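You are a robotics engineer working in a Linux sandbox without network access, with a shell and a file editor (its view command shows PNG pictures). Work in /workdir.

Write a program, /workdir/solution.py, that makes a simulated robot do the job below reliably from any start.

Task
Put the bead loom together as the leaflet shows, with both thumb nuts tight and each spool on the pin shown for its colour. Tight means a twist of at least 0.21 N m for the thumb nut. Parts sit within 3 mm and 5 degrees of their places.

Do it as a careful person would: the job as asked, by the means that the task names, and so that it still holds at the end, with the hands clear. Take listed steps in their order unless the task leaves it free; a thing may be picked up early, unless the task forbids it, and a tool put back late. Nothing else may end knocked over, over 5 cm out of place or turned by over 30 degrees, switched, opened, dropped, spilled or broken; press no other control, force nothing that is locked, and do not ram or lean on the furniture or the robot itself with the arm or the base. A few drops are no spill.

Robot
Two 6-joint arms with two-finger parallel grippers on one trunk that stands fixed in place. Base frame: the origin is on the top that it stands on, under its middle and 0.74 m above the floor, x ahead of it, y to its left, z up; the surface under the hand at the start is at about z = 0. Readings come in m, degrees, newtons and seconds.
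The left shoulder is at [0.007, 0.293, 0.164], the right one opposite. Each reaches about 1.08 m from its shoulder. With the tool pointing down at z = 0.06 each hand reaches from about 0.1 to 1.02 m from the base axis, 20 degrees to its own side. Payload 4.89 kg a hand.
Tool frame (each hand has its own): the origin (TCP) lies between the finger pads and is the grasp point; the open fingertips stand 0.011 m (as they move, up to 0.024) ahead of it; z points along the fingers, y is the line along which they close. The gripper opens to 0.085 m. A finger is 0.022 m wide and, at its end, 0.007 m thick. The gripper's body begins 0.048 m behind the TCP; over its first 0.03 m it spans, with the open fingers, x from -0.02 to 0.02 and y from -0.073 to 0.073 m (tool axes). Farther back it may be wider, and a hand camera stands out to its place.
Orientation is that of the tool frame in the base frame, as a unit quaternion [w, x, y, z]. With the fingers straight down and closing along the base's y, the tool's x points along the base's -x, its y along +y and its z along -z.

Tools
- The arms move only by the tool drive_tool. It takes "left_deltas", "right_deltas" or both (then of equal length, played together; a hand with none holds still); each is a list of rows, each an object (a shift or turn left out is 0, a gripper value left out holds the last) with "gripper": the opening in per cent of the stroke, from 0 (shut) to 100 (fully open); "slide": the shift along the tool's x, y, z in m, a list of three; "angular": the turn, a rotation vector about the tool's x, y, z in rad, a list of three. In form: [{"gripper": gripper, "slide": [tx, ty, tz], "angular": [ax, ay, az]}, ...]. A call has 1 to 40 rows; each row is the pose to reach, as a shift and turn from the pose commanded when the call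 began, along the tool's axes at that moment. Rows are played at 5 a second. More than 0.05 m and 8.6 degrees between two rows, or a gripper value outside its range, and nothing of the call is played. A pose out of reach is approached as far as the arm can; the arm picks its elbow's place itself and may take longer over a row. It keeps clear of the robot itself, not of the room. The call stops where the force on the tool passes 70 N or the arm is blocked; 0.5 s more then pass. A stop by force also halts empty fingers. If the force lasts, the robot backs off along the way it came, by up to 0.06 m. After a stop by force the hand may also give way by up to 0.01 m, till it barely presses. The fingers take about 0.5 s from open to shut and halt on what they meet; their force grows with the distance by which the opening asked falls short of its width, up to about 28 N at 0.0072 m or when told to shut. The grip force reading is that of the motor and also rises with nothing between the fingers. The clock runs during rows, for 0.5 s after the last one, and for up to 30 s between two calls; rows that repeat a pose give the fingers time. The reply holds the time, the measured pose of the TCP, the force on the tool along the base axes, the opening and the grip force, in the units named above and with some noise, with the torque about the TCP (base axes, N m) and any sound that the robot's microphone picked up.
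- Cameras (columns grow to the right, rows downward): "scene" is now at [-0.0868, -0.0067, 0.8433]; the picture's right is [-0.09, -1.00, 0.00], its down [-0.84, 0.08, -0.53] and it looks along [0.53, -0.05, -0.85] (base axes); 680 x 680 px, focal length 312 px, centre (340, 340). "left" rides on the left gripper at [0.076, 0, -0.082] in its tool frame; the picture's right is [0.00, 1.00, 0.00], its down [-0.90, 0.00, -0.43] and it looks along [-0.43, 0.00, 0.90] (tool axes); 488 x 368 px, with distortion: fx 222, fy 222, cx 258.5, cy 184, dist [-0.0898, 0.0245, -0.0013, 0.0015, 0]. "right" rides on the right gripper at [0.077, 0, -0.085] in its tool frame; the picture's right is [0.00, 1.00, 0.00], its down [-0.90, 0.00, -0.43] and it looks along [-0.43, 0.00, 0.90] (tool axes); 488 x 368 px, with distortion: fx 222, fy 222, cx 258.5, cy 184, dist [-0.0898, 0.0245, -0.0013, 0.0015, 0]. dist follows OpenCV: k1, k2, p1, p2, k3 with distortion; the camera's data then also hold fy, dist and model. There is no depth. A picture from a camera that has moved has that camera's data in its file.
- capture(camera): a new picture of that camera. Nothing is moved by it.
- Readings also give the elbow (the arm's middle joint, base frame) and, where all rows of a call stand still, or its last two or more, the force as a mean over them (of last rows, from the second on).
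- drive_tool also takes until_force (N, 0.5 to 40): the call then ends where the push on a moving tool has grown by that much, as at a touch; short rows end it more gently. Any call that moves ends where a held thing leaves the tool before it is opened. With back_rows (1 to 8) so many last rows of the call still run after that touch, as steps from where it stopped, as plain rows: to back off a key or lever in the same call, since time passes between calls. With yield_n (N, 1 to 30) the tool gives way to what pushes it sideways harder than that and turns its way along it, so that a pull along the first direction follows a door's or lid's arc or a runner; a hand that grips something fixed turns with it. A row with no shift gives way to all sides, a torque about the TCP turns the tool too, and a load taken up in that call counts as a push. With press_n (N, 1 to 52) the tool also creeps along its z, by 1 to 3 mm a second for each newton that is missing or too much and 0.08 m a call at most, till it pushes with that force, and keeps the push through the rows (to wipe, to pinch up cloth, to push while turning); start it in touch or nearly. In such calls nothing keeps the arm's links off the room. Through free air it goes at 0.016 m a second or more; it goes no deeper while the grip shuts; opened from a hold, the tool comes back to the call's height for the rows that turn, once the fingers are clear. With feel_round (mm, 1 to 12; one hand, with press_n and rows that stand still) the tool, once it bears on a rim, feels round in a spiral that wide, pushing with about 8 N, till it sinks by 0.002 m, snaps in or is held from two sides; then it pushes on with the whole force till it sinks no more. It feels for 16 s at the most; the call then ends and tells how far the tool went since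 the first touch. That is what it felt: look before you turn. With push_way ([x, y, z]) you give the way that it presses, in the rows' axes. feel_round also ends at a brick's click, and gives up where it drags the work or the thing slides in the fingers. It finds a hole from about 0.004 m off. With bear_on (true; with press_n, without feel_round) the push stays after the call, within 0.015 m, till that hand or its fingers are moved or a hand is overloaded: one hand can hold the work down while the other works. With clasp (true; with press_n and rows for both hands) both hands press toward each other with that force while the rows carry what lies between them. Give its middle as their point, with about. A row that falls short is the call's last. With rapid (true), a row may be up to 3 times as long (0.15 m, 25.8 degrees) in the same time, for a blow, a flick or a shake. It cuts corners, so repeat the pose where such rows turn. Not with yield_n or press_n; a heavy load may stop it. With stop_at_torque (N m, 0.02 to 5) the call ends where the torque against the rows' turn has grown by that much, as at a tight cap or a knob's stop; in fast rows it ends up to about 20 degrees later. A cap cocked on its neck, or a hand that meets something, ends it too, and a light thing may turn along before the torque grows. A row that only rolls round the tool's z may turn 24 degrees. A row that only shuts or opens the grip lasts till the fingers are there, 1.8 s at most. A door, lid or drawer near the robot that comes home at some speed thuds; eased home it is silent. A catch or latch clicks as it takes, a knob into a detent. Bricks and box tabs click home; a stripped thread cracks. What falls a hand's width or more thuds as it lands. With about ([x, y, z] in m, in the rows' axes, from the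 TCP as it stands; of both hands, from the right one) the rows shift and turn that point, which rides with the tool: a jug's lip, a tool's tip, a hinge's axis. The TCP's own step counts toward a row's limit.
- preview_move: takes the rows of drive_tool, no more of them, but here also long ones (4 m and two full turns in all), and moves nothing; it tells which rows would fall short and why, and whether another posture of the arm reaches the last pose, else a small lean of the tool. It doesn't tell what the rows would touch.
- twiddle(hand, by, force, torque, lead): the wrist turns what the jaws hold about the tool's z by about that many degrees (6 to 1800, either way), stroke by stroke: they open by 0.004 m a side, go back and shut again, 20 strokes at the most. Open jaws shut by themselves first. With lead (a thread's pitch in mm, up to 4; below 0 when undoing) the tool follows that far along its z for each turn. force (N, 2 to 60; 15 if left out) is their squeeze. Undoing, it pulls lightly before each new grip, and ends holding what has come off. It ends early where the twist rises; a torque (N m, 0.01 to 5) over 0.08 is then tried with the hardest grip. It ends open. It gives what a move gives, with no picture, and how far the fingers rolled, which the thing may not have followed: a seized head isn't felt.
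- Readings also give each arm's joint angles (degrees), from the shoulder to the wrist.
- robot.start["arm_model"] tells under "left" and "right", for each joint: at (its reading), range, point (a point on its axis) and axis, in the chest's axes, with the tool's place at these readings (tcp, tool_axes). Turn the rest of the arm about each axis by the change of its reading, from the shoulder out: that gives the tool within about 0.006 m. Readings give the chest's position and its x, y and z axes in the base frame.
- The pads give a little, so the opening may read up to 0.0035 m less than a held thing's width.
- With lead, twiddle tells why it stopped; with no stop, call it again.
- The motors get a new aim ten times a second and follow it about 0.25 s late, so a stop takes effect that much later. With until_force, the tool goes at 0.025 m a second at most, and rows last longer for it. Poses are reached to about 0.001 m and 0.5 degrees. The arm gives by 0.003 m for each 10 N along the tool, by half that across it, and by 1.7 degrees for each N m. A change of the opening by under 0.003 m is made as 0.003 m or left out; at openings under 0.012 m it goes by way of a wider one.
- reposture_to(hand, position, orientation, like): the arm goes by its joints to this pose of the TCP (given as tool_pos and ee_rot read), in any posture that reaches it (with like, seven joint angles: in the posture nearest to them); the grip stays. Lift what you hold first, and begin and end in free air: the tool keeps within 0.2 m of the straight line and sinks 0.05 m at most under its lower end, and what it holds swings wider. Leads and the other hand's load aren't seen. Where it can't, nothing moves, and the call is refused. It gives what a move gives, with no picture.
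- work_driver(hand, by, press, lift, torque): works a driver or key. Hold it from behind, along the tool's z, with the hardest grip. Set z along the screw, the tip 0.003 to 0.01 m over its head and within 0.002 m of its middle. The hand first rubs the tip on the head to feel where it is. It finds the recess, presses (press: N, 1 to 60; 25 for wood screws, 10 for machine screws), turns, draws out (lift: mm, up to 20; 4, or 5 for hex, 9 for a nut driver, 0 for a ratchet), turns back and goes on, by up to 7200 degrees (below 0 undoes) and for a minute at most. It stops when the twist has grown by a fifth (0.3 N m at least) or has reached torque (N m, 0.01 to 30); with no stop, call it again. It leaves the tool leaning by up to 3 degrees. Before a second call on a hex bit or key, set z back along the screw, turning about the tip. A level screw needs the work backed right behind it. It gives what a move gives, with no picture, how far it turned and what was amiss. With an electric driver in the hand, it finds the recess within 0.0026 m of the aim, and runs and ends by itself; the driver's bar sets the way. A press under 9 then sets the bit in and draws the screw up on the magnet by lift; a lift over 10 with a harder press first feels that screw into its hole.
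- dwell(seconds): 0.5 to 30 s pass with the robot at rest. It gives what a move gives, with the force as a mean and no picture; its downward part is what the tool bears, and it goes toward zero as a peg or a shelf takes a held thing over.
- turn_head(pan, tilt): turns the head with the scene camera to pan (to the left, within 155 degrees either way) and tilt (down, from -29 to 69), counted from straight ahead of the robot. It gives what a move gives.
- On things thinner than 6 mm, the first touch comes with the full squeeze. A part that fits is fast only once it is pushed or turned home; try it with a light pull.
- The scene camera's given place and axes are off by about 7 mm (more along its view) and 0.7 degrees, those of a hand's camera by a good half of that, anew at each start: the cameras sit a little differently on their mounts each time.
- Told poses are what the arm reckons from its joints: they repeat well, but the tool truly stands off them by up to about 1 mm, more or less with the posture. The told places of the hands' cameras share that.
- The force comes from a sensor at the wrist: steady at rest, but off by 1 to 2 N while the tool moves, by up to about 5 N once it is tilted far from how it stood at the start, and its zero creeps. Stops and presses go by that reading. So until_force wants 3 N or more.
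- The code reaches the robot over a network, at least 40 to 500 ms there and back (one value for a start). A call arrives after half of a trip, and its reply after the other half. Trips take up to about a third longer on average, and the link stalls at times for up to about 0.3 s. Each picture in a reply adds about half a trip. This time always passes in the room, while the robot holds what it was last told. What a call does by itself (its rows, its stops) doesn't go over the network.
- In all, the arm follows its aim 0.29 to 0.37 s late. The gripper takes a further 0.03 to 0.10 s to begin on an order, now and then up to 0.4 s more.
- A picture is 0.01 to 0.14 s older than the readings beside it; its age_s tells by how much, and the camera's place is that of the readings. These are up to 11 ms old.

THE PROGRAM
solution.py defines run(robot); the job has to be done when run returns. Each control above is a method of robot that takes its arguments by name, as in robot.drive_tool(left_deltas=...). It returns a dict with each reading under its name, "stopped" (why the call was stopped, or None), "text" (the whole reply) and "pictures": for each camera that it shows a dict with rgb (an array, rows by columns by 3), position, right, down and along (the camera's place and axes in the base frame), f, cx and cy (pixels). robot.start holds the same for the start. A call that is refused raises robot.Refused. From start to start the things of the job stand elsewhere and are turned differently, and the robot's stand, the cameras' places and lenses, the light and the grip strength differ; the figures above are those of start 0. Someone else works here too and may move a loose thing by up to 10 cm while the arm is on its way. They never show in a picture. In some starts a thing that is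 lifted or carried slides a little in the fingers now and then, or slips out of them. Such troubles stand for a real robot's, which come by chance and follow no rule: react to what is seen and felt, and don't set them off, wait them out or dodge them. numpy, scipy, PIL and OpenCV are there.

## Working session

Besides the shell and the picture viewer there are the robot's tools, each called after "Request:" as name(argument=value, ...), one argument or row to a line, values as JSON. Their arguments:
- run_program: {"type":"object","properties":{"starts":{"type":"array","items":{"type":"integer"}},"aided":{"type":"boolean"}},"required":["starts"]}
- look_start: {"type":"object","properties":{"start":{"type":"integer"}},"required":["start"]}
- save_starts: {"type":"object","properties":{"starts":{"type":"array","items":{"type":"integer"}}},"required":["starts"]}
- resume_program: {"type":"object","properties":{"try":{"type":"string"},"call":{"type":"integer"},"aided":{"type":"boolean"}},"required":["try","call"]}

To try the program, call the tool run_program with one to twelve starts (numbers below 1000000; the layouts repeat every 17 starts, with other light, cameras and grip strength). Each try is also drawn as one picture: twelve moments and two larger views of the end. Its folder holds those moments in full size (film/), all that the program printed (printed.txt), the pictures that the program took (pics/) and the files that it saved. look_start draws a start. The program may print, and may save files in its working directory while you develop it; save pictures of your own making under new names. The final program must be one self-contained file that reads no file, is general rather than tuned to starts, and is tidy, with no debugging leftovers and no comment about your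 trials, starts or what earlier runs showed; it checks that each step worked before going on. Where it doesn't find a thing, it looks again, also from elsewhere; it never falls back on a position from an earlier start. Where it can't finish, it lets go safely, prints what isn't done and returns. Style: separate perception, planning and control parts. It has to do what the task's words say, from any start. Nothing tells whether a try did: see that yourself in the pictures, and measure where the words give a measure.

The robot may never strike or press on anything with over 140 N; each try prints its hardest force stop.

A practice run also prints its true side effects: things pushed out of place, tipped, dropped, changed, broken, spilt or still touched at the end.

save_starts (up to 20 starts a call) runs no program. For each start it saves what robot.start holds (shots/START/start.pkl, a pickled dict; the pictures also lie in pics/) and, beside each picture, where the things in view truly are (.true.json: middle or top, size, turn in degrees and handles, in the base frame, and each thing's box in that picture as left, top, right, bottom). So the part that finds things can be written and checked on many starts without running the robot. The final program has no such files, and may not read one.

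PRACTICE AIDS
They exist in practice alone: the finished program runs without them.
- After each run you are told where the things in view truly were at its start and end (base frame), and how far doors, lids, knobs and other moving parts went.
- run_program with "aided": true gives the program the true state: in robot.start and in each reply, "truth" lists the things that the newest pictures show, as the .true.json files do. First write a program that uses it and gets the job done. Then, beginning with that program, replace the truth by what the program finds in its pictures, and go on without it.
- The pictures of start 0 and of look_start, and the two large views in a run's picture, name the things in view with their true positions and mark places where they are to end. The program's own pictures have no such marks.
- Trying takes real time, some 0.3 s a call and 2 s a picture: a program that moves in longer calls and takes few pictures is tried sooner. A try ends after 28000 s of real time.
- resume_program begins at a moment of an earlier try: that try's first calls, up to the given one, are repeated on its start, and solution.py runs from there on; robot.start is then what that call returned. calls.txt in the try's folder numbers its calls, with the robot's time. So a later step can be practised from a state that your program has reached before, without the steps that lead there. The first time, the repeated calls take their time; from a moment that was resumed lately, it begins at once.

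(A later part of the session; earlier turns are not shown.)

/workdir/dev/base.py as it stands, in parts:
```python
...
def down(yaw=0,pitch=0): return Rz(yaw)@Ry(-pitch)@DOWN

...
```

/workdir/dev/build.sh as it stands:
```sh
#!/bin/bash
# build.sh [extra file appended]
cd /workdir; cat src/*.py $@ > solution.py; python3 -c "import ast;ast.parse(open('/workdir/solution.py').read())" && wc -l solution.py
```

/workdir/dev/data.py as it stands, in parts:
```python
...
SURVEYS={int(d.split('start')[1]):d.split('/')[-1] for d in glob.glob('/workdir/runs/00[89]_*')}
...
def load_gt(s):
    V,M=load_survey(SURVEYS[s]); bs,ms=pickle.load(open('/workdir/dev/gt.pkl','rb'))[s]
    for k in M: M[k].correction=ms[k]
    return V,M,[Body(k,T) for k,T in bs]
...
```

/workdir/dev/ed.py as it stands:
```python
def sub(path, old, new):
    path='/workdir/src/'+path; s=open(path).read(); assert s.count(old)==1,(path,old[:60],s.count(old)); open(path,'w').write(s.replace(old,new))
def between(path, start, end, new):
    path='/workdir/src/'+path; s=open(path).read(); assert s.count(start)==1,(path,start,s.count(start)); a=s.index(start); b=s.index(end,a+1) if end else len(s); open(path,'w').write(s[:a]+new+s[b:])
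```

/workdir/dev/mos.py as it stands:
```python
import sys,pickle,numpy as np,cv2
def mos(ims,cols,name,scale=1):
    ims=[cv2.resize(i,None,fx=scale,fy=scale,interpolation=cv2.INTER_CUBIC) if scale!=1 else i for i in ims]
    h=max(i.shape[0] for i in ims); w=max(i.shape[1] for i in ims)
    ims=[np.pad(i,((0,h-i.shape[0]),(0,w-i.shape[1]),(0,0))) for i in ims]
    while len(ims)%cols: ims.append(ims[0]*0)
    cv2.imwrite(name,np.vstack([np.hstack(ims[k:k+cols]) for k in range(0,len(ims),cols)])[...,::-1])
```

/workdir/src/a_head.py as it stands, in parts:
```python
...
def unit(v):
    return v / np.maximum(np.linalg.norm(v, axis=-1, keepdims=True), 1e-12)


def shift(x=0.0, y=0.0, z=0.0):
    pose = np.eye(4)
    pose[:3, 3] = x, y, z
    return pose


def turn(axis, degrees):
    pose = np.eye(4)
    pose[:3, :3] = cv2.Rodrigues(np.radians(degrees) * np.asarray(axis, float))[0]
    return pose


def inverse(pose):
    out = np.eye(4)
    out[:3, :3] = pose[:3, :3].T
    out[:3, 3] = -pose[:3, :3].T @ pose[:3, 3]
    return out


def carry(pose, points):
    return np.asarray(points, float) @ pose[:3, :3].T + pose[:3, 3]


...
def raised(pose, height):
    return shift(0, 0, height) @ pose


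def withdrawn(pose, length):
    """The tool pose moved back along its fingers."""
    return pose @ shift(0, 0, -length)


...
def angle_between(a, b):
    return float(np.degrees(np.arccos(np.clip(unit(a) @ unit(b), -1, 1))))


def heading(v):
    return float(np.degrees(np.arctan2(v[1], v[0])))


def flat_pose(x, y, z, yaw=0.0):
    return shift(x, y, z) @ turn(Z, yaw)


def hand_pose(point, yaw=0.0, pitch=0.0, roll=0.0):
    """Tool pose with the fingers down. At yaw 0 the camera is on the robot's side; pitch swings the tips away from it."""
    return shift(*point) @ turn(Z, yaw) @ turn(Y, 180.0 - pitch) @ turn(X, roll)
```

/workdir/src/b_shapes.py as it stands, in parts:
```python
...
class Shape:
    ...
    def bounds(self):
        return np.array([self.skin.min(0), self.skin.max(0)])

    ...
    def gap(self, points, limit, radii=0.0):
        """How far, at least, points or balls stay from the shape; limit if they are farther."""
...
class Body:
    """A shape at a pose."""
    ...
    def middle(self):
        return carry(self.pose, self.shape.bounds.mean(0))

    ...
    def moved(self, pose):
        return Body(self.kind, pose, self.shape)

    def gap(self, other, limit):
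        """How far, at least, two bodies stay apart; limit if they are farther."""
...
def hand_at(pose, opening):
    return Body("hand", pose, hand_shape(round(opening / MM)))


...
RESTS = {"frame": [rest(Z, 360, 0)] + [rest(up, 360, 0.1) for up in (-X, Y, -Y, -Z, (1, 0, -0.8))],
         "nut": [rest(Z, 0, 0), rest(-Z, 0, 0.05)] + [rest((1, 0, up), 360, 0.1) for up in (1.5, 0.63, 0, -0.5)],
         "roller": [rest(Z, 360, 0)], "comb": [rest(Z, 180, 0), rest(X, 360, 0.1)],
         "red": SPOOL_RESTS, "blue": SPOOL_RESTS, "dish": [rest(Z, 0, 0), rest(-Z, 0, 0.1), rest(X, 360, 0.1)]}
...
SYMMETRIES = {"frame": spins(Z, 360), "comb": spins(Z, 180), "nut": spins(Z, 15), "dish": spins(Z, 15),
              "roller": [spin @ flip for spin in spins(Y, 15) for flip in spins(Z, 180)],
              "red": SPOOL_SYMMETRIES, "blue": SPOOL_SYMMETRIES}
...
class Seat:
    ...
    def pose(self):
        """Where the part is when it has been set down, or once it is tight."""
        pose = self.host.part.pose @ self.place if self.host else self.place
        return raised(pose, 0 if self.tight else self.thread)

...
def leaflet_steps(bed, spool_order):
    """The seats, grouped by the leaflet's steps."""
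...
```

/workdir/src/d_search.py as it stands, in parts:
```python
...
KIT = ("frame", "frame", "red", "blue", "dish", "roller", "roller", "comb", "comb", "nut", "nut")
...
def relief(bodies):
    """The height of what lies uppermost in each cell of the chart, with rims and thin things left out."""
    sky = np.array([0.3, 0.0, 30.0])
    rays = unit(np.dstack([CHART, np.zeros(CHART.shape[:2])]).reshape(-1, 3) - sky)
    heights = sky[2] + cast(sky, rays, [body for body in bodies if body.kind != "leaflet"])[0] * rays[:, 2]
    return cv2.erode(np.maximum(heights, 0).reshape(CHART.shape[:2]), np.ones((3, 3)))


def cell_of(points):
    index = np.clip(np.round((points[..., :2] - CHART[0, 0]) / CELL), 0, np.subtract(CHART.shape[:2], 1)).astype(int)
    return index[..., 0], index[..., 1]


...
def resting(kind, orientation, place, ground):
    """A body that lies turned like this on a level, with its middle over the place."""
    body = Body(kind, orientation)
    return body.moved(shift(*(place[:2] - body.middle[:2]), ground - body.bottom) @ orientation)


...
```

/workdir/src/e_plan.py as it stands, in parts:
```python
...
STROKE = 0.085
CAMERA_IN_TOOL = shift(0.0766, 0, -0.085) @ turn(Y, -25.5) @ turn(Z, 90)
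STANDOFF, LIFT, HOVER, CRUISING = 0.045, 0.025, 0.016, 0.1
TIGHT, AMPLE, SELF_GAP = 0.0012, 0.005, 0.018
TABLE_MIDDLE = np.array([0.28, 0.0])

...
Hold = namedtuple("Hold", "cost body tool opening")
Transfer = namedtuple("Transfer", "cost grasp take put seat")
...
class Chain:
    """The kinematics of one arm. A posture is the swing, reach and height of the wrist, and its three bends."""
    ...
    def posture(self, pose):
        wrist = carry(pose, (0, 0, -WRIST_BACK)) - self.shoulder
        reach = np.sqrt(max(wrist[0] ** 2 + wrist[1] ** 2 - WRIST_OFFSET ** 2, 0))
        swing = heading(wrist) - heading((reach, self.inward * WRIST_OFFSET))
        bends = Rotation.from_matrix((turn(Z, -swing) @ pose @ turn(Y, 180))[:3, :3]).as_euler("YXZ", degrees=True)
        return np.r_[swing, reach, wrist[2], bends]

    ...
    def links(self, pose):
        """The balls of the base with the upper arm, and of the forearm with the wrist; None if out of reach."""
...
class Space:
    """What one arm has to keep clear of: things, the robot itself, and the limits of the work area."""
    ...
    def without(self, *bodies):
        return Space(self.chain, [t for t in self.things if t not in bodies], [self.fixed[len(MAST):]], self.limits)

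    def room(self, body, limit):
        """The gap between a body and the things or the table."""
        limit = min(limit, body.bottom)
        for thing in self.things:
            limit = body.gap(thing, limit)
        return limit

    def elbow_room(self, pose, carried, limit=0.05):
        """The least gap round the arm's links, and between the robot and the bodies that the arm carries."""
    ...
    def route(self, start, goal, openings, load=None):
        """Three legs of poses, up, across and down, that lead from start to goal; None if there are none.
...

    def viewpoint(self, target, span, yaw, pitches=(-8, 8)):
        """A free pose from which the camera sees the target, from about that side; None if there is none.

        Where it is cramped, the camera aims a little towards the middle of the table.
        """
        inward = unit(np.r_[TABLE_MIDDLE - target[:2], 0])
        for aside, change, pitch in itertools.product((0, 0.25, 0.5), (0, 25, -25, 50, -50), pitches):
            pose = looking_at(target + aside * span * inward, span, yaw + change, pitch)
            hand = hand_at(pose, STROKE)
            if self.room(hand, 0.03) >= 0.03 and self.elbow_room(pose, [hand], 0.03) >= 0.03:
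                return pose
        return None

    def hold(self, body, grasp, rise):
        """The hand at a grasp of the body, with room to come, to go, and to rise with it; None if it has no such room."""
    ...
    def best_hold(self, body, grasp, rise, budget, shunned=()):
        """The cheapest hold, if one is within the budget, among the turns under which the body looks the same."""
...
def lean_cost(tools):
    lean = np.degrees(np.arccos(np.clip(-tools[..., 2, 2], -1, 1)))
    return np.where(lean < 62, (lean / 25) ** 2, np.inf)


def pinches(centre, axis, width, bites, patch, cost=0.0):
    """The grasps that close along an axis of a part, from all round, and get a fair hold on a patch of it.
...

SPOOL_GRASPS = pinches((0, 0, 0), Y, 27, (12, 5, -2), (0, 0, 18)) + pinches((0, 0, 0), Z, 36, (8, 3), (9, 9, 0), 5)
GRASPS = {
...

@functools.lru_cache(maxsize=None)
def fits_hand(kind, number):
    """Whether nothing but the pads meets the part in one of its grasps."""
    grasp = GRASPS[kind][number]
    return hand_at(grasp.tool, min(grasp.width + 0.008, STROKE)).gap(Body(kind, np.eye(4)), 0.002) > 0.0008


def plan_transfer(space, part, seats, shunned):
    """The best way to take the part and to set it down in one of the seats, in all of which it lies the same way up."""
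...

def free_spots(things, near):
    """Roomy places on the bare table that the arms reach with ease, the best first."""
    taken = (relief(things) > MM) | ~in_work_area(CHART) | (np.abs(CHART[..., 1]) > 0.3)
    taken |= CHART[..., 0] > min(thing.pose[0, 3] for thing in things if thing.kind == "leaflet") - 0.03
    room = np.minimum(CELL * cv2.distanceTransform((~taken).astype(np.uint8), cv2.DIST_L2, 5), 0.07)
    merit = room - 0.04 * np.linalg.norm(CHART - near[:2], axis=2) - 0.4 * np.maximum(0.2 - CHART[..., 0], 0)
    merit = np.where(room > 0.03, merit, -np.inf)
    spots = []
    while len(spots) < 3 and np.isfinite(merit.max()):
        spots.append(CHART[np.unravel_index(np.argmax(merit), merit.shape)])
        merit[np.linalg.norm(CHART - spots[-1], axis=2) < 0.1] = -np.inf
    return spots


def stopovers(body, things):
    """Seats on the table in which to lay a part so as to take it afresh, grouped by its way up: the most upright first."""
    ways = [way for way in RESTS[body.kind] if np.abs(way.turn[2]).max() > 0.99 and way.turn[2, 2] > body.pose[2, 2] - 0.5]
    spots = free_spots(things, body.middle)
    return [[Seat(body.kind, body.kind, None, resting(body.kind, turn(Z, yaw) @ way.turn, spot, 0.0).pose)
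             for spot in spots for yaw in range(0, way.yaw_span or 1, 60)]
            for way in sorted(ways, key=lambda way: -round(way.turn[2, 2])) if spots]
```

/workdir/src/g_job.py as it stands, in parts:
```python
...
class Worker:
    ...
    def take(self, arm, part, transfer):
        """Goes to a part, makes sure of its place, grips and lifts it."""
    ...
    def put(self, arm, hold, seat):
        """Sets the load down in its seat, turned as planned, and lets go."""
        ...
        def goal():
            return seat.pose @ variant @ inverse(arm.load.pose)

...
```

```bash
cd /workdir; cat > dev/t30.py <<'E'
# offline: plan recovery from random dropped poses.  t30.py seed n [kinds]
exec(open('/workdir/dev/lib.py').read()); exec(open('/workdir/dev/data.py').read())
ch={1:Chain(np.array([.06,.42,.164])),-1:Chain(np.array([.06,-.42,.164]))}
rng=np.random.default_rng(int(sys.argv[1])); kinds=sys.argv[3].split(',') if len(sys.argv)>3 else list(RESTS)
WAYS={'frame':[0,0,1,2,3,4],'nut':[0,1,3,4],'roller':[0],'comb':[1],'red':[0,1],'blue':[0,1],'dish':[0,1]}
def setup(s):
    V,M,G=load_gt(s); bed=[g for g in G if g.kind=='bed'][0]
    for g in G:
        if g.kind in('bed','board','leaflet'): g.pose=flat_pose(*g.pose[:2,3],0,heading(g.pose[:3,0]))
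        elif g.kind=='dish': g.pose=flat_pose(*g.pose[:2,3],.009)
    R=[Body('rails',g.pose) for g in G if g.kind=='comb']
    bs=sorted([g.pose[1,3] for g in G if g.kind=='board']); LIM=np.array([(-.15,min(bs[0]-.3,-.58),-1),(.58,max(bs[1]+.28,.58),.66)])
    return G,R,bed,LIM
def space(sg,G,LIM):
    park=hand_pose((.36,-.38*sg,.28)); return Space(ch[sg],G+[hand_at(park,.085)],ch[-sg].links(park),LIM)
def fetch(p,seat,G,R,LIM):
    log=[]
    for n in range(5):
        sg=1 if p.middle[1]>0 else -1
        for goals,a in itertools.product([[seat]]+stopovers(p,G),(sg,-sg)):
            sp=space(a,G+R,LIM); tr=plan_transfer(sp,p,goals,[])
            if tr: break
        if not tr: return False,log+['NONE']
        r=sp.without(p).route(raised(tr.take.tool,LIFT),raised(tr.put.tool,tr.seat.depth+HOVER),(tr.grasp.width,)*2,Body(p.kind,inverse(tr.grasp.tool)))
        r2=sp.route(hand_pose((.36,.38*a,.28)),withdrawn(tr.take.tool,STANDOFF),(.085,tr.take.opening))
        log.append('%s c%.0f w%.0f %.0f/%.0f%s%s%s'%('L' if a>0 else 'R',tr.cost,tr.grasp.width*1000,angle_between(tr.take.tool[:3,2],-Z),angle_between(tr.put.tool[:3,2],-Z),'' if tr.seat is seat else '>(%.0f,%.0f)t%.0f'%(*tr.seat.pose[:2,3]*1000,angle_between(tr.seat.pose[:3,2],Z)),' NOROUTE' if r is None else '',' NOAPPROACH' if r2 is None else ''))
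        p.pose=tr.seat.pose
        if tr.seat is seat: return True,log
    return False,log
if __name__=='__main__':
  for it in range(int(sys.argv[2])):
    s=rng.choice([k for k in SURVEYS]); G,R,bed,LIM=setup(s); kind=rng.choice(kinds); steps=leaflet_steps(bed,('red','blue')); done=False
    order=[x for st in steps for x in (st if rng.random()<.5 else st[::-1])]; skip=rng.integers(2) if KIT.count(kind)==2 else 0; used=[]
    for seat in order:
        side=np.sign(seat.pose[1,3]-bed.pose[1,3]); p=max([g for g in G if g.kind==seat.kind and g not in used],key=lambda g:side*g.middle[1]); used.append(p)
        if seat.kind==kind:
            if not skip: break
            skip-=1
        seat.part=p; seat.tight=True; p.pose=seat.pose
    others=[g for g in G if g is not p]; ground=relief(others); w=rng.choice(WAYS[kind]); a,b=p.middle,seat.pose[:3,3]
    for _ in range(300):
        place=a+(b-a)*rng.uniform(0,1)+rng.normal(0,.025,3); q=resting(kind,turn(Z,rng.uniform(0,360))@RESTS[kind][w].turn,place,float(ground[cell_of(place)]))
        sk=carry(q.pose,q.shape.skin); low=sk[sk[:,2]<q.bottom+.001]
        if q.bottom<.029 and np.mean(np.abs(ground[cell_of(low)]-q.bottom)<.001)>.7 and min(q.moved(raised(q.pose,.001)).gap(o,.01) for o in others+R)>0: break
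    else: continue
    p.pose=q.pose; t=time.time(); ok,log=fetch(p,seat,G,R,LIM)
    print('ok  ' if ok else 'FAIL',s,kind,'w%d'%w,np.round(q.middle*1000).astype(int),'y%.0f'%heading(q.pose[:3,1]),' | '.join(log),'%.0fs'%(time.time()-t),flush=True)
E
(timeout 500 python3 dev/t30.py 1 22 comb,nut > /tmp/o1.txt 2>&1 & timeout 500 python3 dev/t30.py 2 22 frame,dish,roller,red > /tmp/o2.txt 2>&1; wait); sort -k3,4 /tmp/o1.txt /tmp/o2.txt | cut -c1-210
```

```text
FAIL 11 comb w1 [ 284 -322   12] y76 R c7 w83 15/15>(348,-202)t90 | R c6 w83 15/15>(360,-112)t90 NOAPPROACH | R c6 w83 15/15>(360,-24)t90 | R c6 w83 15/15>(360,-116)t90 | R c6 w83 15/15>(360,-28)t90 17s
FAIL 12 comb w1 [ 292 -322   12] y98 R c6 w83 15/15>(156,-170)t90 | R c6 w83 15/15>(348,130)t90 | L c6 w83 15/15>(364,44)t90 NOAPPROACH | L c6 w83 15/15>(356,142)t90 | L c6 w83 15/15>(360,60)t90 NOAPPROACH 17s
FAIL 14 comb w1 [ 316 -442   12] y-180 R c6 w83 15/15>(340,-238)t90 | R c6 w83 15/15>(336,-184)t90 | R c6 w83 15/15>(368,-104)t90 | R c6 w83 15/15>(368,-188)t90 | R c6 w83 15/15>(368,-108)t90 11s
FAIL 14 comb w1 [284 179  12] y132 L c6 w83 15/15>(372,28)t90 | L c6 w83 15/15>(372,-52)t90 | R c6 w83 15/15>(368,-152)t90 | R c6 w83 15/15>(340,-238)t90 | R c6 w83 15/15>(336,-184)t90 15s
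FAIL 16 comb w1 [279 279  12] y161 L c6 w83 15/15>(348,102)t90 | L c6 w83 15/15>(360,12)t90 | L c6 w83 15/15>(348,100)t90 NOROUTE | L c6 w83 15/15>(360,8)t90 | L c6 w83 15/15>(352,96)t90 NOROUTE 23s
FAIL 5 comb w1 [ 341 -270   12] y146 R c6 w83 15/15>(204,-232)t90 | R c6 w83 15/15>(216,-128)t90 | R c6 w83 15/15>(236,-232)t90 | R c6 w83 15/15>(220,-128)t90 | R c6 w83 15/15>(216,-20)t90 8s
FAIL 9 comb w1 [ 289 -222   12] y-135 R c6 w83 15/15>(168,-78)t90 NOROUTE | R c7 w83 15/15>(152,-20)t90 NOROUTE NOAPPROACH | R c6 w83 15/15>(132,126)t90 | L c7 w83 15/15>(168,-70)t90 | R c6 w83 15/15>(152,-12)t
ok   15 comb w1 [ 246 -356   12] y-11 R c14 w83 30/60>(304,-224)t0 | R c0 w6 0/0 1s
ok   3 comb w1 [ 344 -225   12] y-172 R c14 w83 30/60>(236,-132)t0 | R c0 w6 0/0 1s
ok   1 dish w0 [ 248 -399   19] y124 R c2 w48 15/15 3s
ok   12 dish w0 [ 215 -278   19] y32 R c2 w48 15/15 4s
ok   2 dish w0 [ 272 -346   19] y-14 R c2 w48 15/15 2s
FAIL 11 dish w1 [ 222 -361   19] y-150 R c8 w48 30/61>(345,-179)t90 | R c1 w48 0/0>(354,-120)t90 | R c0 w48 0/0>(354,-192)t90 | R c0 w48 0/0>(354,-120)t90 | R c0 w48 0/0>(354,-192)t90 51s
FAIL 16 dish w1 [ 267 -236   19] y147 R c9 w48 45/45>(341,155)t90 | L c0 w48 0/0>(350,92)t90 | L c0 w48 0/0>(350,168)t90 | L c0 w48 0/0>(350,92)t90 | L c0 w48 0/0>(350,168)t90 51s
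FAIL 6 dish w1 [ 218 -288   19] y66 R c9 w48 30/60>(361,-209)t90 | R c0 w48 0/0>(366,-144)t90 | R c0 w48 0/0>(366,-204)t90 | R c0 w48 0/0>(366,-144)t90 | R c0 w48 0/0>(366,-204)t90 39s
ok   12 dish w1 [ 207 -382   19] y-50 R c9 w48 45/47>(154,-184)t90 | R c0 w48 0/0>(350,116)t90 | L c0 w48 0/0>(358,48)t90 | L c12 w48 47/45>(344,120)t0 | L c1 w48 0/0 32s
ok   12 dish w1 [ 234 -340   19] y80 R c9 w48 45/47>(154,-184)t90 | R c0 w48 0/0>(350,116)t90 | L c0 w48 0/0>(358,48)t90 | L c12 w48 47/45>(344,120)t0 | L c1 w48 0/0 40s
ok   6 frame w0 [ 351 -310   44] y168 R c0 w12 0/0 0s
ok   0 frame w2 [321 225  53] y134 L c12 w52 45/45 0s
ok   5 frame w2 [366  98  62] y-22 L c12 w52 45/45 0s
ok   14 frame w3 [ 268 -233   62] y95 R c12 w52 45/45>(352,-180)t0 | R c0 w12 0/0 1s
FAIL 8 nut w0 [ 239 -271    8] y-46 NONE 24s
ok   11 nut w0 [169 210   8] y-52 L c3 w28 15/15 1s
ok   6 nut w0 [286  87  36] y123 L c2 w28 0/0 5s
FAIL 10 nut w1 [320 184  17] y90 NONE 14s
FAIL 12 nut w1 [ 247 -118   36] y55 NONE 29s
FAIL 4 nut w1 [ 124 -105    8] y112 NONE 20s
FAIL 5 nut w1 [305  76  36] y152 NONE 37s
FAIL 5 nut w3 [320  87  41] y149 NONE 22s
FAIL 6 nut w4 [ 181 -213   14] y-157 R c4 w28 21/21>(364,-200)t90 | R c0 w28 0/0>(364,-152)t90 | R c0 w28 0/0>(360,-200)t90 | R c0 w28 0/0>(364,-152)t90 | R c0 w28 0/0>(360,-200)t90 23s
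ok   12 nut w4 [ 275 -139   42] y-176 R c6 w16 15/0>(172,-180)t90 | R c11 w28 33/60 18s
ok   15 nut w4 [292  76  14] y-128 L c5 w28 30/0>(196,28)t90 | L c0 w28 0/0>(336,-192)t90 | R c11 w28 33/60 14s
ok   6 nut w4 [ 267 -134   42] y178 R c7 w16 0/0>(360,-173)t90 | R c10 w28 33/60 26s
ok   9 nut w4 [205 323  23] y35 L c4 w28 21/21>(140,228)t90 | L c1 w28 15/0>(168,-84)t90 | R c14 w28 30/60 NOROUTE NOAPPROACH 7s
ok   14 red w0 [ 244 -322   27] y164 R c1 w27 15/15 3s
ok   7 red w0 [ 174 -312   27] y55 R c4 w27 30/30 7s
ok   12 red w1 [ 235 -295   23] y-1 L c10 w27 33/60 11s
ok   12 red w1 [ 264 -303   23] y-152 R c8 w27 30/60 8s
ok   14 red w1 [290 -87  32] y-56 R c10 w27 30/60 6s
ok   4 red w1 [ 158 -157   23] y-48 R c1 w27 15/15>(272,172)t90 NOROUTE | L c8 w27 30/60 37s
ok   5 red w1 [ 352 -311   23] y160 R c9 w27 30/60 10s
ok   3 roller w0 [189 375  12] y106 L c9 w22 30/30>(336,156)t0 NOROUTE | L c0 w22 0/0 44s
ok   4 roller w0 [284 385  20] y92 L c1 w22 15/15 2s
ok   7 roller w0 [270 251  20] y-155 L c0 w22 0/0 0s
```

```bash
cd /workdir; cat > /tmp/e.py <<'E'
exec(open('/workdir/dev/ed.py').read())
between('e_plan.py','SPOOL_GRASPS = ','@functools.lru_cache','''def along_part(centres, *arguments, cost=0.0):
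    """Pinches at several places, each dearer than the first by its distance from it."""
    return [grasp for centre in centres
            for grasp in pinches(centre, *arguments, cost + 0.05 * np.linalg.norm(np.subtract(centre, centres[0])))]


SPOOL_GRASPS = (pinches((0, 0, 0), Y, 27, (12, 5, -2), (0, 0, 18)) + pinches((0, 0, -14), Y, 27, (6,), (0, 0, 4), 3)
                + pinches((0, 0, 0), Z, 36, (8, 3), (9, 9, 0), 5))
GRASPS = {
    "frame": [grasp for side in (-1, 1) for grasp in (pinches((7, 38 * side, 54), Y, 12, (11, 4), (9, 0, 16))
                                                      + pinches((30, 37 * side, 50), Y, 10, (9,), (20, 0, 16), 0.9)
                                                      + pinches((24, 37 * side, 35), X, 52, (10, 2), (0, 5, 20), 5))]
    + pinches((-25, 0, 5), Z, 10, (5, -10), (25, 40, 0), 6) + pinches((0, 0, 5), Y, 84, (8,), (50, 0, 4), 8),
    "nut": pinches((0, 0, 11), Y, 27.6, (7, 4, 1), (0, 0, 5)) + pinches((0, 0, 8), Z, 16, (7, -3), (7, 7, 0), 5),
    "roller": along_part([(0, y, 0) for y in (0, -14, 14)], X, 22, (7.5, 4.5), (0, 16, 0))
    + along_part([(0, y, 0) for y in (-54, 54)], X, 23, (7.5, 4.5), (0, 3, 0), cost=3),
    "comb": along_part([(0, y, 18) for y in (0, -12, 12, -24, 24)], X, 5.6, (6, 2), (0, 16, 8))
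    + along_part([(0, y, 15.7) for y in (0, -28, 28)], Z, 31.4, (1.2,), (0, 12, 0), cost=3),
    "red": SPOOL_GRASPS, "blue": SPOOL_GRASPS,
    "dish": pinches((0, 0, 10), Y, 47.7, (3, 0, -3), (0, 0, 10)) + pinches((0, 0, 10), Z, 20, (0,), (20, 20, 0), 6)}


''')
sub('e_plan.py','def free_spots(','''def leaning_order(body):
    """The numbers of the grasps that suit a body as it lies, the most promising first."""
    symmetries, grasps = np.array(SYMMETRIES[body.kind]), GRASPS[body.kind]
    costs = np.array([lean_cost(body.pose @ symmetries @ grasp.tool).min() + grasp.cost for grasp in grasps])
    return (number for number in np.argsort(costs)[:np.isfinite(costs).sum()] if fits_hand(body.kind, number))


def hands_apart(first, second):
    """Whether two hands can hold a part at once, and can each open and draw back while the other holds it."""
    return all(hand_at(still.tool, still.width).gap(hand_at(withdrawn(moving.tool, back), min(moving.width + 0.012, STROKE)), AMPLE) > 0.0025
               for still, moving in ((first, second), (second, first)) for back in (0, 0.025))


def meeting(spaces, part, grasps):
    """A pose of the part in mid air at which two arms hold it, each coming from its own side; None if there is none."""
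    first, second = (grasp.tool[:3, 2] for grasp in grasps)
    across = unit(second - first) * -spaces[0].chain.inward
    ahead = unit(np.cross(first + second + 0.01 * grasps[0].tool[:3, 0], across))
    level = np.eye(4)
    level[:3, :3] = ahead, across, np.cross(ahead, across)
    for tilt, roll, yaw in itertools.product((0, 25, -25), (0, -30, 30, -60, 60), (0, 25, -25)):
        pose = shift(*MEETING_POINT) @ turn(Z, yaw) @ turn(X, tilt) @ turn(Y, roll) @ level @ shift(*-part.shape.bounds.mean(0))
        tools = [pose @ grasp.tool for grasp in grasps]
        if all(np.all(np.abs(space.chain.posture(tool)[3:5]) < 62) and space.roomy(stop, 0.025)
               for space, tool in zip(spaces, tools) for stop in (tool, withdrawn(tool, PARTING))):
            return pose
    return None


def plan_handover(spaces, part, seats, shunned):
    """Two transfers that turn a part over: one arm takes it, and the other takes it from that one and sets it down."""
    spaces, grasps = [space.without(part) for space in spaces], GRASPS[part.kind]
    takes = ((grasps[n], spaces[0].best_hold(part, grasps[n], LIFT, 20, shunned)) for n in leaning_order(part))
    takes = sorted(itertools.islice((entry for entry in takes if entry[1]), 24), key=lambda entry: entry[0].cost + entry[1].cost)
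    onward = [grasps[n] for n in itertools.islice(leaning_order(part.moved(seats[0].pose)), 40)]
    symmetries = SYMMETRIES[part.kind][::3 if len(SYMMETRIES[part.kind]) > 2 else 1]
    for (first, take), plain, symmetry in itertools.product(takes, onward, symmetries):
        second = plain._replace(tool=symmetry @ plain.tool)
        if angle_between(first.tool[:3, 2], second.tool[:3, 2]) < 70 or not hands_apart(first, second):
            continue
        pose = meeting(spaces, part, (first, second))
        for seat in seats if pose is not None else ():
            put = spaces[1].best_hold(part.moved(seat.pose), second, HOVER, 8)
            if put:
                given, taken = (Hold(0, part.moved(pose), pose @ g.tool, min(g.width + 0.012, STROKE)) for g in (first, second))
                return Transfer(take.cost, first, take, given, None), Transfer(put.cost, second, taken, put, seat)
    return None


def free_spots(''')
sub('e_plan.py','''    def viewpoint(''','''    def roomy(self, pose, gap):
        """Whether the arm with its open hand keeps that gap to everything."""
        hand = hand_at(pose, STROKE)
        return self.room(hand, gap) >= gap and self.elbow_room(pose, [hand], gap) >= gap

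    def viewpoint(''')
sub('e_plan.py','''            hand = hand_at(pose, STROKE)
            if self.room(hand, 0.03) >= 0.03 and self.elbow_room(pose, [hand], 0.03) >= 0.03:
''','''            if self.roomy(pose, 0.03):
''')
sub('e_plan.py','TABLE_MIDDLE = np.array([0.28, 0.0])','TABLE_MIDDLE, MEETING_POINT = np.array([0.28, 0.0]), np.array([0.3, 0.0, 0.2])')
sub('e_plan.py','STANDOFF, LIFT, HOVER, CRUISING = 0.045, 0.025, 0.016, 0.1','STANDOFF, PARTING, LIFT, HOVER, CRUISING = 0.045, 0.08, 0.025, 0.016, 0.1')
s=open('/workdir/dev/t30.py').read()
a=s.index("        for goals,a in"); b=s.index("        r=sp.without(p)")
s=s[:a]+'''        so=stopovers(p,G); tr=None
        for goals,a in itertools.product([[seat]]+so[:1],(sg,-sg)):
            sp=space(a,G+R,LIM); tr=plan_transfer(sp,p,goals,[])
            if tr: break
        if not tr:
            for a in (sg,-sg):
                t=time.time(); sps=[space(a,G+R,LIM),space(-a,G+R,LIM)]; h=plan_handover(sps,p,so[0],[])
                if h: break
            if not h: return False,log+['NONE']
            f,g=h; ld=[Body(p.kind,inverse(x.grasp.tool)) for x in h]; O=[x for x in G+R if x is not p]
            def sp2(a,T): return Space(ch[a],O+[hand_at(T,.085)],ch[-a].links(T),LIM)
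            rs=[sps[0].without(p).route(raised(f.take.tool,LIFT),f.put.tool,(f.grasp.width,)*2,ld[0]),
                sp2(-a,f.put.tool).route(hand_pose((.36,-.38*a,.28)),withdrawn(g.take.tool,PARTING),(.085,g.take.opening)),
                sp2(a,g.take.tool).route(withdrawn(f.put.tool,PARTING),hand_pose((.36,.38*a,.28)),(f.put.opening,)*2),
                sps[1].without(p).route(g.take.tool,raised(g.put.tool,HOVER),(g.grasp.width,)*2,ld[1])]
            log.append('HAND%s c%.0f w%.0f/%.0f %.0f/%.0f air %s %s %s %.0fs'%('L' if a>0 else 'R',f.cost,f.grasp.width*1000,g.grasp.width*1000,angle_between(f.take.tool[:3,2],-Z),angle_between(g.put.tool[:3,2],-Z),ch[a].posture(f.put.tool)[3:].round(),ch[-a].posture(g.take.tool)[3:].round(),''.join('x' if r is None else '.' for r in rs),time.time()-t))
            p.pose=g.seat.pose; continue
'''+s[b:]
open('/workdir/dev/t30.py','w').write(s)
E
python3 /tmp/e.py && dev/build.sh && (timeout 550 python3 dev/t30.py 1 22 comb,nut > /tmp/o1.txt 2>&1 & timeout 550 python3 dev/t30.py 2 22 frame,dish,roller,red > /tmp/o2.txt 2>&1; wait); sort -k3,4 /tmp/o1.txt /tmp/o2.txt | grep -e HAND -e FAIL -e NO -e Err -e File | sed 's/  */ /g' | cut -c1-190
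```

```text
2025 solution.py
FAIL 15 comb w1 [ 246 -356 12] y-11 NONE 1s
ok 11 comb w1 [ 284 -322 12] y76 HANDR c2 w31/6 0/0 air [-18. 42. -26.] [-20. -41. 28.] ..x. 1s | R c1 w6 0/0 1s
ok 12 comb w1 [ 292 -322 12] y98 HANDR c2 w31/6 0/0 air [-21. 41. 150.] [ -19. -42. -152.] ..x. 2s | L c0 w6 0/0 2s
ok 14 comb w1 [ 316 -442 12] y-180 HANDR c2 w31/6 0/0 air [-21. 41. 150.] [ -19. -42. -152.] ..x. 1s | R c0 w6 0/0 1s
ok 14 comb w1 [284 179 12] y132 HANDL c2 w31/6 0/0 air [-18. -42. 26.] [-20. 41. -28.] ..x. 2s | L c0 w6 0/0 NOROUTE 4s
ok 16 comb w1 [279 279 12] y161 HANDL c2 w31/6 0/0 air [-18. -42. 26.] [-20. 41. -28.] ..x. 1s | L c0 w6 0/0 2s
ok 3 comb w1 [ 344 -225 12] y-172 HANDR c2 w31/6 0/0 air [-21. 41. 150.] [ -19. -42. -152.] ..x. 1s | R c0 w6 0/0 1s
ok 5 comb w1 [ 341 -270 12] y146 HANDR c2 w31/6 0/0 air [-21. 41. 150.] [ -19. -42. -152.] ..x. 2s | R c0 w6 0/0 2s
ok 9 comb w1 [ 289 -222 12] y-135 HANDR c2 w31/6 0/0 air [-21. 41. 150.] [ -19. -42. -152.] ..x. 1s | R c0 w6 0/0 NOROUTE NOAPPROACH 3s
ok 11 dish w1 [ 222 -361 19] y-150 HANDR c2 w48/48 30/30 air [-21. 60. 40.] [-21. -60. 88.] .... 64s | R c1 w48 0/0 66s
ok 12 dish w1 [ 207 -382 19] y-50 HANDR c2 w48/48 30/30 air [-21. 60. -88.] [-21. -60. 140.] ...x 9s | R c1 w48 0/0 10s
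ok 12 dish w1 [ 234 -340 19] y80 HANDR c0 w48/48 15/45 air [-48. 59. 145.] [-48. -59. 132.] .... 46s | L c1 w48 0/0 46s
ok 16 dish w1 [ 267 -236 19] y147 HANDR c0 w48/48 0/45 air [-49. 60. 158.] [-48. -60. 111.] .... 6s | L c1 w48 0/0 7s
ok 6 dish w1 [ 218 -288 19] y66 HANDR c0 w48/48 15/45 air [-48. 59. 145.] [-48. -59. 132.] .... 71s | L c1 w48 0/0 72s
FAIL 8 nut w0 [ 239 -271 8] y-46 NONE 33s
FAIL 10 nut w1 [320 184 17] y90 NONE 6s
FAIL 12 nut w1 [ 247 -118 36] y55 NONE 16s
FAIL 4 nut w1 [ 124 -105 8] y112 NONE 9s
FAIL 5 nut w1 [305 76 36] y152 NONE 20s
FAIL 5 nut w3 [320 87 41] y149 NONE 40s
ok 12 nut w4 [ 275 -139 42] y-176 HANDR c1 w16/28 15/0 air [-19. 41. 151.] [-19. -42. -62.] .... 9s | L c0 w28 0/0 20s
ok 15 nut w4 [292 76 14] y-128 HANDL c4 w28/28 30/0 air [-20. -41. -62.] [-20. 41. 152.] ..x. 9s | L c0 w28 0/0 17s
ok 6 nut w4 [ 181 -213 14] y-157 HANDR c2 w28/28 21/0 air [-18. 33. 59.] [-18. -33. 31.] ..x. 4s | R c0 w28 0/0 7s
ok 6 nut w4 [ 267 -134 42] y178 HANDR c2 w16/28 0/0 air [-19. 41. 151.] [-19. -42. 118.] .... 8s | R c0 w28 0/0 13s
ok 9 nut w4 [205 323 23] y35 HANDL c3 w28/28 15/0 air [-46. -28. -24.] [ 12. 52. -165.] .... 5s | R c0 w28 0/0 NOAPPROACH 9s
ok 4 red w1 [ 158 -157 23] y-48 HANDR c0 w27/27 15/0 air [-18. 33. 59.] [ -18. -33. -149.] x.x. 6s | L c1 w27 0/0 27s
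ok 3 roller w0 [189 375 12] y106 L c9 w22 30/30>(336,156)t0 NOROUTE | L c0 w22 0/0 46s
```

```bash
cd /workdir; cat > /tmp/t31.py <<'E'
__name__='x'
import sys; sys.argv=['',1,0]
exec(open('/workdir/dev/t30.py').read())
def why(sp,start,goal,op,load=None):
    def gaps(pose):
        bs=[hand_at(pose,op)]+([load.moved(pose@load.pose)] if load else [])
        who=min(sp.things,key=lambda t:min(b.gap(t,.05) for b in bs)).kind
        return '%.0f%s/%.0f'%(1000*min(sp.room(b,.05) for b in bs),who[:2],1000*sp.elbow_room(pose,bs,.05))
    a,b=sp.chain.posture(start),sp.chain.posture(goal); print('  post',a.round(2),b.round(2))
    for fl in (0,.14,.2,.28):
        ps=[sp.chain.pose(a+s*(b-a)) for s in np.linspace(0,1,7)]
        for p,s in zip(ps,np.linspace(0,1,7)): p[2,3]=max(fl,start[2,3]+s*(goal[2,3]-start[2,3]))
        print('  ',fl,[gaps(p) for p in ps])
G,R,bed,LIM=setup(14); p=[g for g in G if g.kind=='comb'][0]; p.pose=resting('comb',turn(Z,40)@RESTS['comb'][1].turn,np.array([.284,.179]),.009).pose
so=stopovers(p,G); print([s.pose[:2,3] for s in so[0][::3]]); a=1; sps=[space(a,G+R,LIM),space(-a,G+R,LIM)]; f,g=plan_handover(sps,p,so[0],[])
O=[x for x in G+R if x is not p]; sp=Space(ch[a],O+[hand_at(g.take.tool,.085)],ch[-a].links(g.take.tool),LIM)
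why(sp,withdrawn(f.put.tool,PARTING),hand_pose((.36,.38*a,.28)),f.put.opening)
for s in (14,9,16):
    G,R,bed,LIM=setup(s); p=[g for g in G if g.kind=='comb'][0]; st=leaflet_steps(bed,('red','blue'))
    for seat in st[0]:
        fr=max([g for g in G if g.kind=='frame'],key=lambda g:np.sign(seat.pose[1,3]-bed.pose[1,3])*g.middle[1]); seat.part=fr
    for seat in st[0]: seat.part.pose=seat.pose
    for stop in stopovers(p,G)[0][::3]:
      for seat in st[3]:
        p.pose=stop.pose; a=1 if p.middle[1]>0 else -1; sp=space(a,G+R,LIM); tr=plan_transfer(sp,p,[seat],[])
        if not tr: print(s,'noplan',stop.pose[:2,3]); continue
        A=raised(tr.take.tool,LIFT),raised(tr.put.tool,seat.depth+HOVER); ld=Body(p.kind,inverse(tr.grasp.tool))
        if sp.without(p).route(*A,(tr.grasp.width,)*2,ld) is None: print(s,'noroute',A[0][:3,3],A[1][:3,3]); why(sp.without(p),*A,tr.grasp.width,ld)
E
python3 /tmp/t31.py 2>&1 | cut -c1-200 | head -50
```

```text
[array([0.356, 0.028]), array([ 0.352, -0.152]), array([0.148, 0.084])]
Traceback (most recent call last):
  File "/tmp/t31.py", line 15, in <module>
    so=stopovers(p,G); print([s.pose[:2,3] for s in so[0][::3]]); a=1; sps=[space(a,G+R,LIM),space(-a,G+R,LIM)]; f,g=plan_handover(sps,p,so[0],[])
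                                                                                                                 ^^^
TypeError: cannot unpack non-iterable NoneType object
```

```bash
cd /workdir; sed -i 's/np.array(\[.284,.179\]),.009)/np.array([.33,.03]),.0)/' /tmp/t31.py; python3 /tmp/t31.py 2>&1 | cut -c1-200 | head -40
```

```text
[array([ 0.356, -0.044]), array([ 0.352, -0.152]), array([0.356, 0.084])]
Traceback (most recent call last):
  File "/tmp/t31.py", line 15, in <module>
    so=stopovers(p,G); print([s.pose[:2,3] for s in so[0][::3]]); a=1; sps=[space(a,G+R,LIM),space(-a,G+R,LIM)]; f,g=plan_handover(sps,p,so[0],[])
                                                                                                                 ^^^
TypeError: cannot unpack non-iterable NoneType object
```

```bash
cd /workdir; python3 - <<'E'
s=open('/tmp/t31.py').read()
s=s.replace("turn(Z,40)@RESTS['comb'][1].turn,np.array([.33,.03]),.0)","turn(Z,42)@RESTS['comb'][1].turn,np.array([.34,.1]),.0)")
s=s.replace("so=stopovers(p,G); print(","""sp=space(1,G+R,LIM).without(p)
for n in leaning_order(p):
    g=GRASPS['comb'][n]; T=p.pose@g.tool; print(n,g.cost,'%.2f'%(1000*sp.room(hand_at(T,g.width),.01)),p.bottom,p.middle[2],sp.hold(p,g,LIFT) is not None)
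so=stopovers(p,G); print(""")
open('/tmp/t31.py','w').write(s)
E
python3 /tmp/t31.py 2>&1 | cut -c1-200 | head -60
```

```text
492 3.0 -219.54 0.0 0.002900000035999999 False
493 3.0 -219.54 0.0 0.002900000035999999 False
517 3.0 -12.54 0.0 0.002900000035999999 False
516 3.0 -12.54 0.0 0.002900000035999999 False
519 3.0 -11.90 0.0 0.002900000035999999 False
518 3.0 -11.90 0.0 0.002900000035999999 False
494 3.0 -222.31 0.0 0.002900000035999999 False
495 3.0 -222.31 0.0 0.002900000035999999 False
515 3.0 -3.53 0.0 0.002900000035999999 False
490 3.0 -222.31 0.0 0.002900000035999999 False
491 3.0 -222.31 0.0 0.002900000035999999 False
514 3.0 -3.53 0.0 0.002900000035999999 False
540 4.4 -219.54 0.0 0.002900000035999999 False
541 4.4 -219.54 0.0 0.002900000035999999 False
565 4.4 1.67 0.0 0.002900000035999999 True
564 4.4 1.67 0.0 0.002900000035999999 True
613 4.4 -8.53 0.0 0.002900000035999999 False
589 4.4 -219.54 0.0 0.002900000035999999 False
588 4.4 -219.54 0.0 0.002900000035999999 False
612 4.4 -8.53 0.0 0.002900000035999999 False
497 3.0 -209.74 0.0 0.002900000035999999 False
496 3.0 -209.74 0.0 0.002900000035999999 False
521 3.0 -8.14 0.0 0.002900000035999999 False
520 3.0 -8.14 0.0 0.002900000035999999 False
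489 3.0 -209.74 0.0 0.002900000035999999 False
488 3.0 -209.74 0.0 0.002900000035999999 False
513 3.0 -4.15 0.0 0.002900000035999999 False
512 3.0 -4.15 0.0 0.002900000035999999 False
614 4.4 -7.82 0.0 0.002900000035999999 False
615 4.4 -7.82 0.0 0.002900000035999999 False
566 4.4 -9.72 0.0 0.002900000035999999 False
567 4.4 -9.72 0.0 0.002900000035999999 False
542 4.4 -222.31 0.0 0.002900000035999999 False
543 4.4 -222.31 0.0 0.002900000035999999 False
590 4.4 -222.31 0.0 0.002900000035999999 False
591 4.4 -222.31 0.0 0.002900000035999999 False
587 4.4 -222.31 0.0 0.002900000035999999 False
586 4.4 -222.31 0.0 0.002900000035999999 False
538 4.4 -222.31 0.0 0.002900000035999999 False
539 4.4 -222.31 0.0 0.002900000035999999 False
562 4.4 -1.14 0.0 0.002900000035999999 False
563 4.4 -1.14 0.0 0.002900000035999999 False
611 4.4 -12.71 0.0 0.002900000035999999 False
610 4.4 -12.71 0.0 0.002900000035999999 False
592 4.4 -209.74 0.0 0.002900000035999999 False
593 4.4 -209.74 0.0 0.002900000035999999 False
544 4.4 -209.74 0.0 0.002900000035999999 False
545 4.4 -209.74 0.0 0.002900000035999999 False
616 4.4 -4.73 0.0 0.002900000035999999 False
617 4.4 -4.73 0.0 0.002900000035999999 False
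568 4.4 -13.39 0.0 0.002900000035999999 False
569 4.4 -13.39 0.0 0.002900000035999999 False
536 4.4 -209.74 0.0 0.002900000035999999 False
537 4.4 -209.74 0.0 0.002900000035999999 False
584 4.4 -209.74 0.0 0.002900000035999999 False
585 4.4 -209.74 0.0 0.002900000035999999 False
609 4.4 -8.16 0.0 0.002900000035999999 False
608 4.4 -8.16 0.0 0.002900000035999999 False
561 4.4 -3.67 0.0 0.002900000035999999 False
560 4.4 -14.85 0.0 0.002900000035999999 False
```

```bash
cd /workdir; python3 - <<'E'
s=open('/tmp/t31.py').read()
s=s.replace("np.array([.34,.1]),.0)","np.array([.356,.028]),.0)")
a=s.index("sp=space(1,G+R,LIM).without(p)"); b=s.index("so=stopovers(p,G); print(")
open('/tmp/t31.py','w').write(s[:a]+s[b:])
E
python3 /tmp/t31.py 2>&1 | cut -c1-200 | head -40
```

```text
[array([ 0.356, -0.044]), array([ 0.352, -0.152]), array([ 0.348, -0.252])]
  post [ -8.73   0.29   0.28  -9.02 -44.28  12.24] [ 18.68   0.27   0.36  -0.     0.   -18.68]
   0 ['17ha/50', '44ha/50', '50be/50', '50be/50', '50be/50', '50be/50', '50be/50']
   0.14 ['17ha/50', '44ha/50', '50be/50', '50be/50', '50be/50', '50be/50', '50be/50']
   0.2 ['17ha/50', '44ha/50', '50be/50', '50be/50', '50be/50', '50be/50', '50be/50']
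   0.28 ['19ha/50', '47ha/50', '50be/50', '50be/50', '50be/50', '50be/50', '50be/50']
```

```bash
cd /workdir; python3 - <<'E'
exec(open('/workdir/dev/ed.py').read())
sub('e_plan.py','0.045, 0.08, 0.025, 0.016, 0.1','0.045, 0.11, 0.025, 0.016, 0.1')
s=open('/tmp/t31.py').read(); why=s[s.index('def why('):s.index("G,R,bed,LIM=setup(14)")]
t=open('/workdir/dev/t30.py').read()
t=t.replace("def fetch(",why+"def fetch(")
t=t.replace("        log.append('%s c%.0f w%.0f %.0f","""        if r is None and os.environ.get('WHY'): why(sp.without(p),raised(tr.take.tool,LIFT),raised(tr.put.tool,tr.seat.depth+HOVER),tr.grasp.width,Body(p.kind,inverse(tr.grasp.tool)))
        if r2 is None and os.environ.get('WHY'): why(sp,hand_pose((.36,.38*a,.28)),withdrawn(tr.take.tool,STANDOFF),.085)
        log.append('%s c%.0f w%.0f %.0f""")
open('/workdir/dev/t30.py','w').write(t)
E
(WHY=1 timeout 400 python3 dev/t30.py 5 30 comb > /tmp/o1.txt 2>&1 & WHY=1 timeout 400 python3 dev/t30.py 6 30 roller,red,frame > /tmp/o2.txt 2>&1; wait); cat /tmp/o1.txt /tmp/o2.txt | grep -c ^ok;  cat /tmp/o1.txt /tmp/o2.txt | grep -e '^  ' -e FAIL -e NO -e Err -e File -e '[.x][.x]x' -e 'x[.x][.x]' | grep -v -e '^   0.14' | sed "s/  */ /g; s/'//g" | cut -c1-170 | head -60
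```

```text
55
 post [-27.45 0.36 0.14 -0. 0. 57.45] [-42.4 0.35 0.22 -0. 0. 44.88]
 0 [2ro/50, -5fr/50, -5ro/50, -5fr/50, -5fr/50, 3fr/50, 16fr/50]
 0.2 [50be/50, 50be/50, 50be/50, 50be/50, 50be/50, 50be/50, 50be/50]
 0.28 [50be/50, 50be/50, 50be/50, 50be/50, 50be/50, 50be/50, 50be/50]
ok 7 comb w1 [269 216 12] y74 HANDL c2 w31/6 0/0 air [-18. -42. 26.] [-20. 41. -28.] ...x 5s | L c0 w6 0/0 NOROUTE 8s
 post [-27.45 0.36 0.14 -0. 0. 57.45] [-42.4 0.35 0.22 -0. 0. 44.88]
 0 [2ro/50, -5fr/50, -5ro/50, -5fr/50, -5fr/50, 3fr/50, 16fr/50]
 0.2 [50be/50, 50be/50, 50be/50, 50be/50, 50be/50, 50be/50, 50be/50]
 0.28 [50be/50, 50be/50, 50be/50, 50be/50, 50be/50, 50be/50, 50be/50]
ok 7 comb w1 [269 258 12] y-94 HANDL c2 w31/6 0/0 air [ -51. 12. -120.] [ -21. 49. -169.] ...x 4s | L c0 w6 0/0 NOROUTE 6s
FAIL 11 comb w1 [ 245 -309 12] y116 NONE 1s
 post [-37.11 0.47 0.14 -0. 0. 7.11] [-44.03 0.41 0.22 -0. 0. 41.46]
 0 [7ro/50, -1fr/50, -5fr/50, -3fr/50, -2fr/50, 3fr/50, 16fr/50]
 0.2 [50be/50, 50be/50, 50be/50, 50be/50, 50be/50, 50be/50, 50be/50]
 0.28 [50be/50, 50be/50, 50be/50, 50be/50, 50be/50, 50be/50, 50be/50]
ok 14 comb w1 [302 220 12] y-149 HANDL c2 w31/6 0/0 air [-18. -42. 26.] [-20. 41. -28.] .... 1s | L c0 w6 0/0 NOROUTE 3s
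 post [-37.11 0.47 0.14 -0. 0. 7.11] [-44.03 0.41 0.22 -0. 0. 41.46]
 0 [7ro/50, -1fr/50, -5fr/50, -3fr/50, -2fr/50, 3fr/50, 16fr/50]
 0.2 [50be/50, 50be/50, 50be/50, 50be/50, 50be/50, 50be/50, 50be/50]
 0.28 [50be/50, 50be/50, 50be/50, 50be/50, 50be/50, 50be/50, 50be/50]
ok 14 comb w1 [328 234 12] y-127 HANDL c2 w31/6 0/0 air [-18. -42. 26.] [-20. 41. -28.] .... 1s | L c0 w6 0/0 NOROUTE 3s
FAIL 1 comb w1 [ 273 -381 12] y116 NONE 1s
 post [50.04 0.32 0.14 0. -0. 39.96] [ 38.76 0.39 0.22 0. 0. -32.87]
 0 [21bo/44, 18ro/50, 9ro/50, 2fr/50, -3fr/50, 3fr/50, 16fr/50]
 0.2 [50be/-11, 50be/3, 50be/16, 50be/28, 50be/40, 50be/50, 50be/50]
 0.28 [50be/-24, 50be/-11, 50be/2, 50be/14, 50be/26, 50be/37, 50be/48]
 post [-18.68 0.27 0.36 -0. 0. 18.68] [50.04 0.32 0.16 0. -0. 39.96]
 0 [50be/50, 50be/50, 50be/50, 50be/50, 48fr/34, 15fr/32, 11ro/34]
 0.2 [50be/50, 50be/50, 50be/50, 50be/50, 50be/23, 50be/2, 50be/-11]
 0.28 [50be/50, 50be/50, 50be/50, 50be/48, 50be/16, 50be/-8, 50be/-24]
ok 9 comb w1 [ 357 -285 12] y-4 HANDR c2 w31/6 0/0 air [-18. 42. -26.] [-20. -41. 28.] .... 0s | R c0 w6 0/0 NOROUTE NOAPPROACH 2s
FAIL 4 comb w1 [263 419 12] y178 NONE 1s
FAIL 4 comb w1 [232 342 12] y-107 NONE 0s
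FAIL 4 comb w1 [197 303 12] y83 NONE 1s
```

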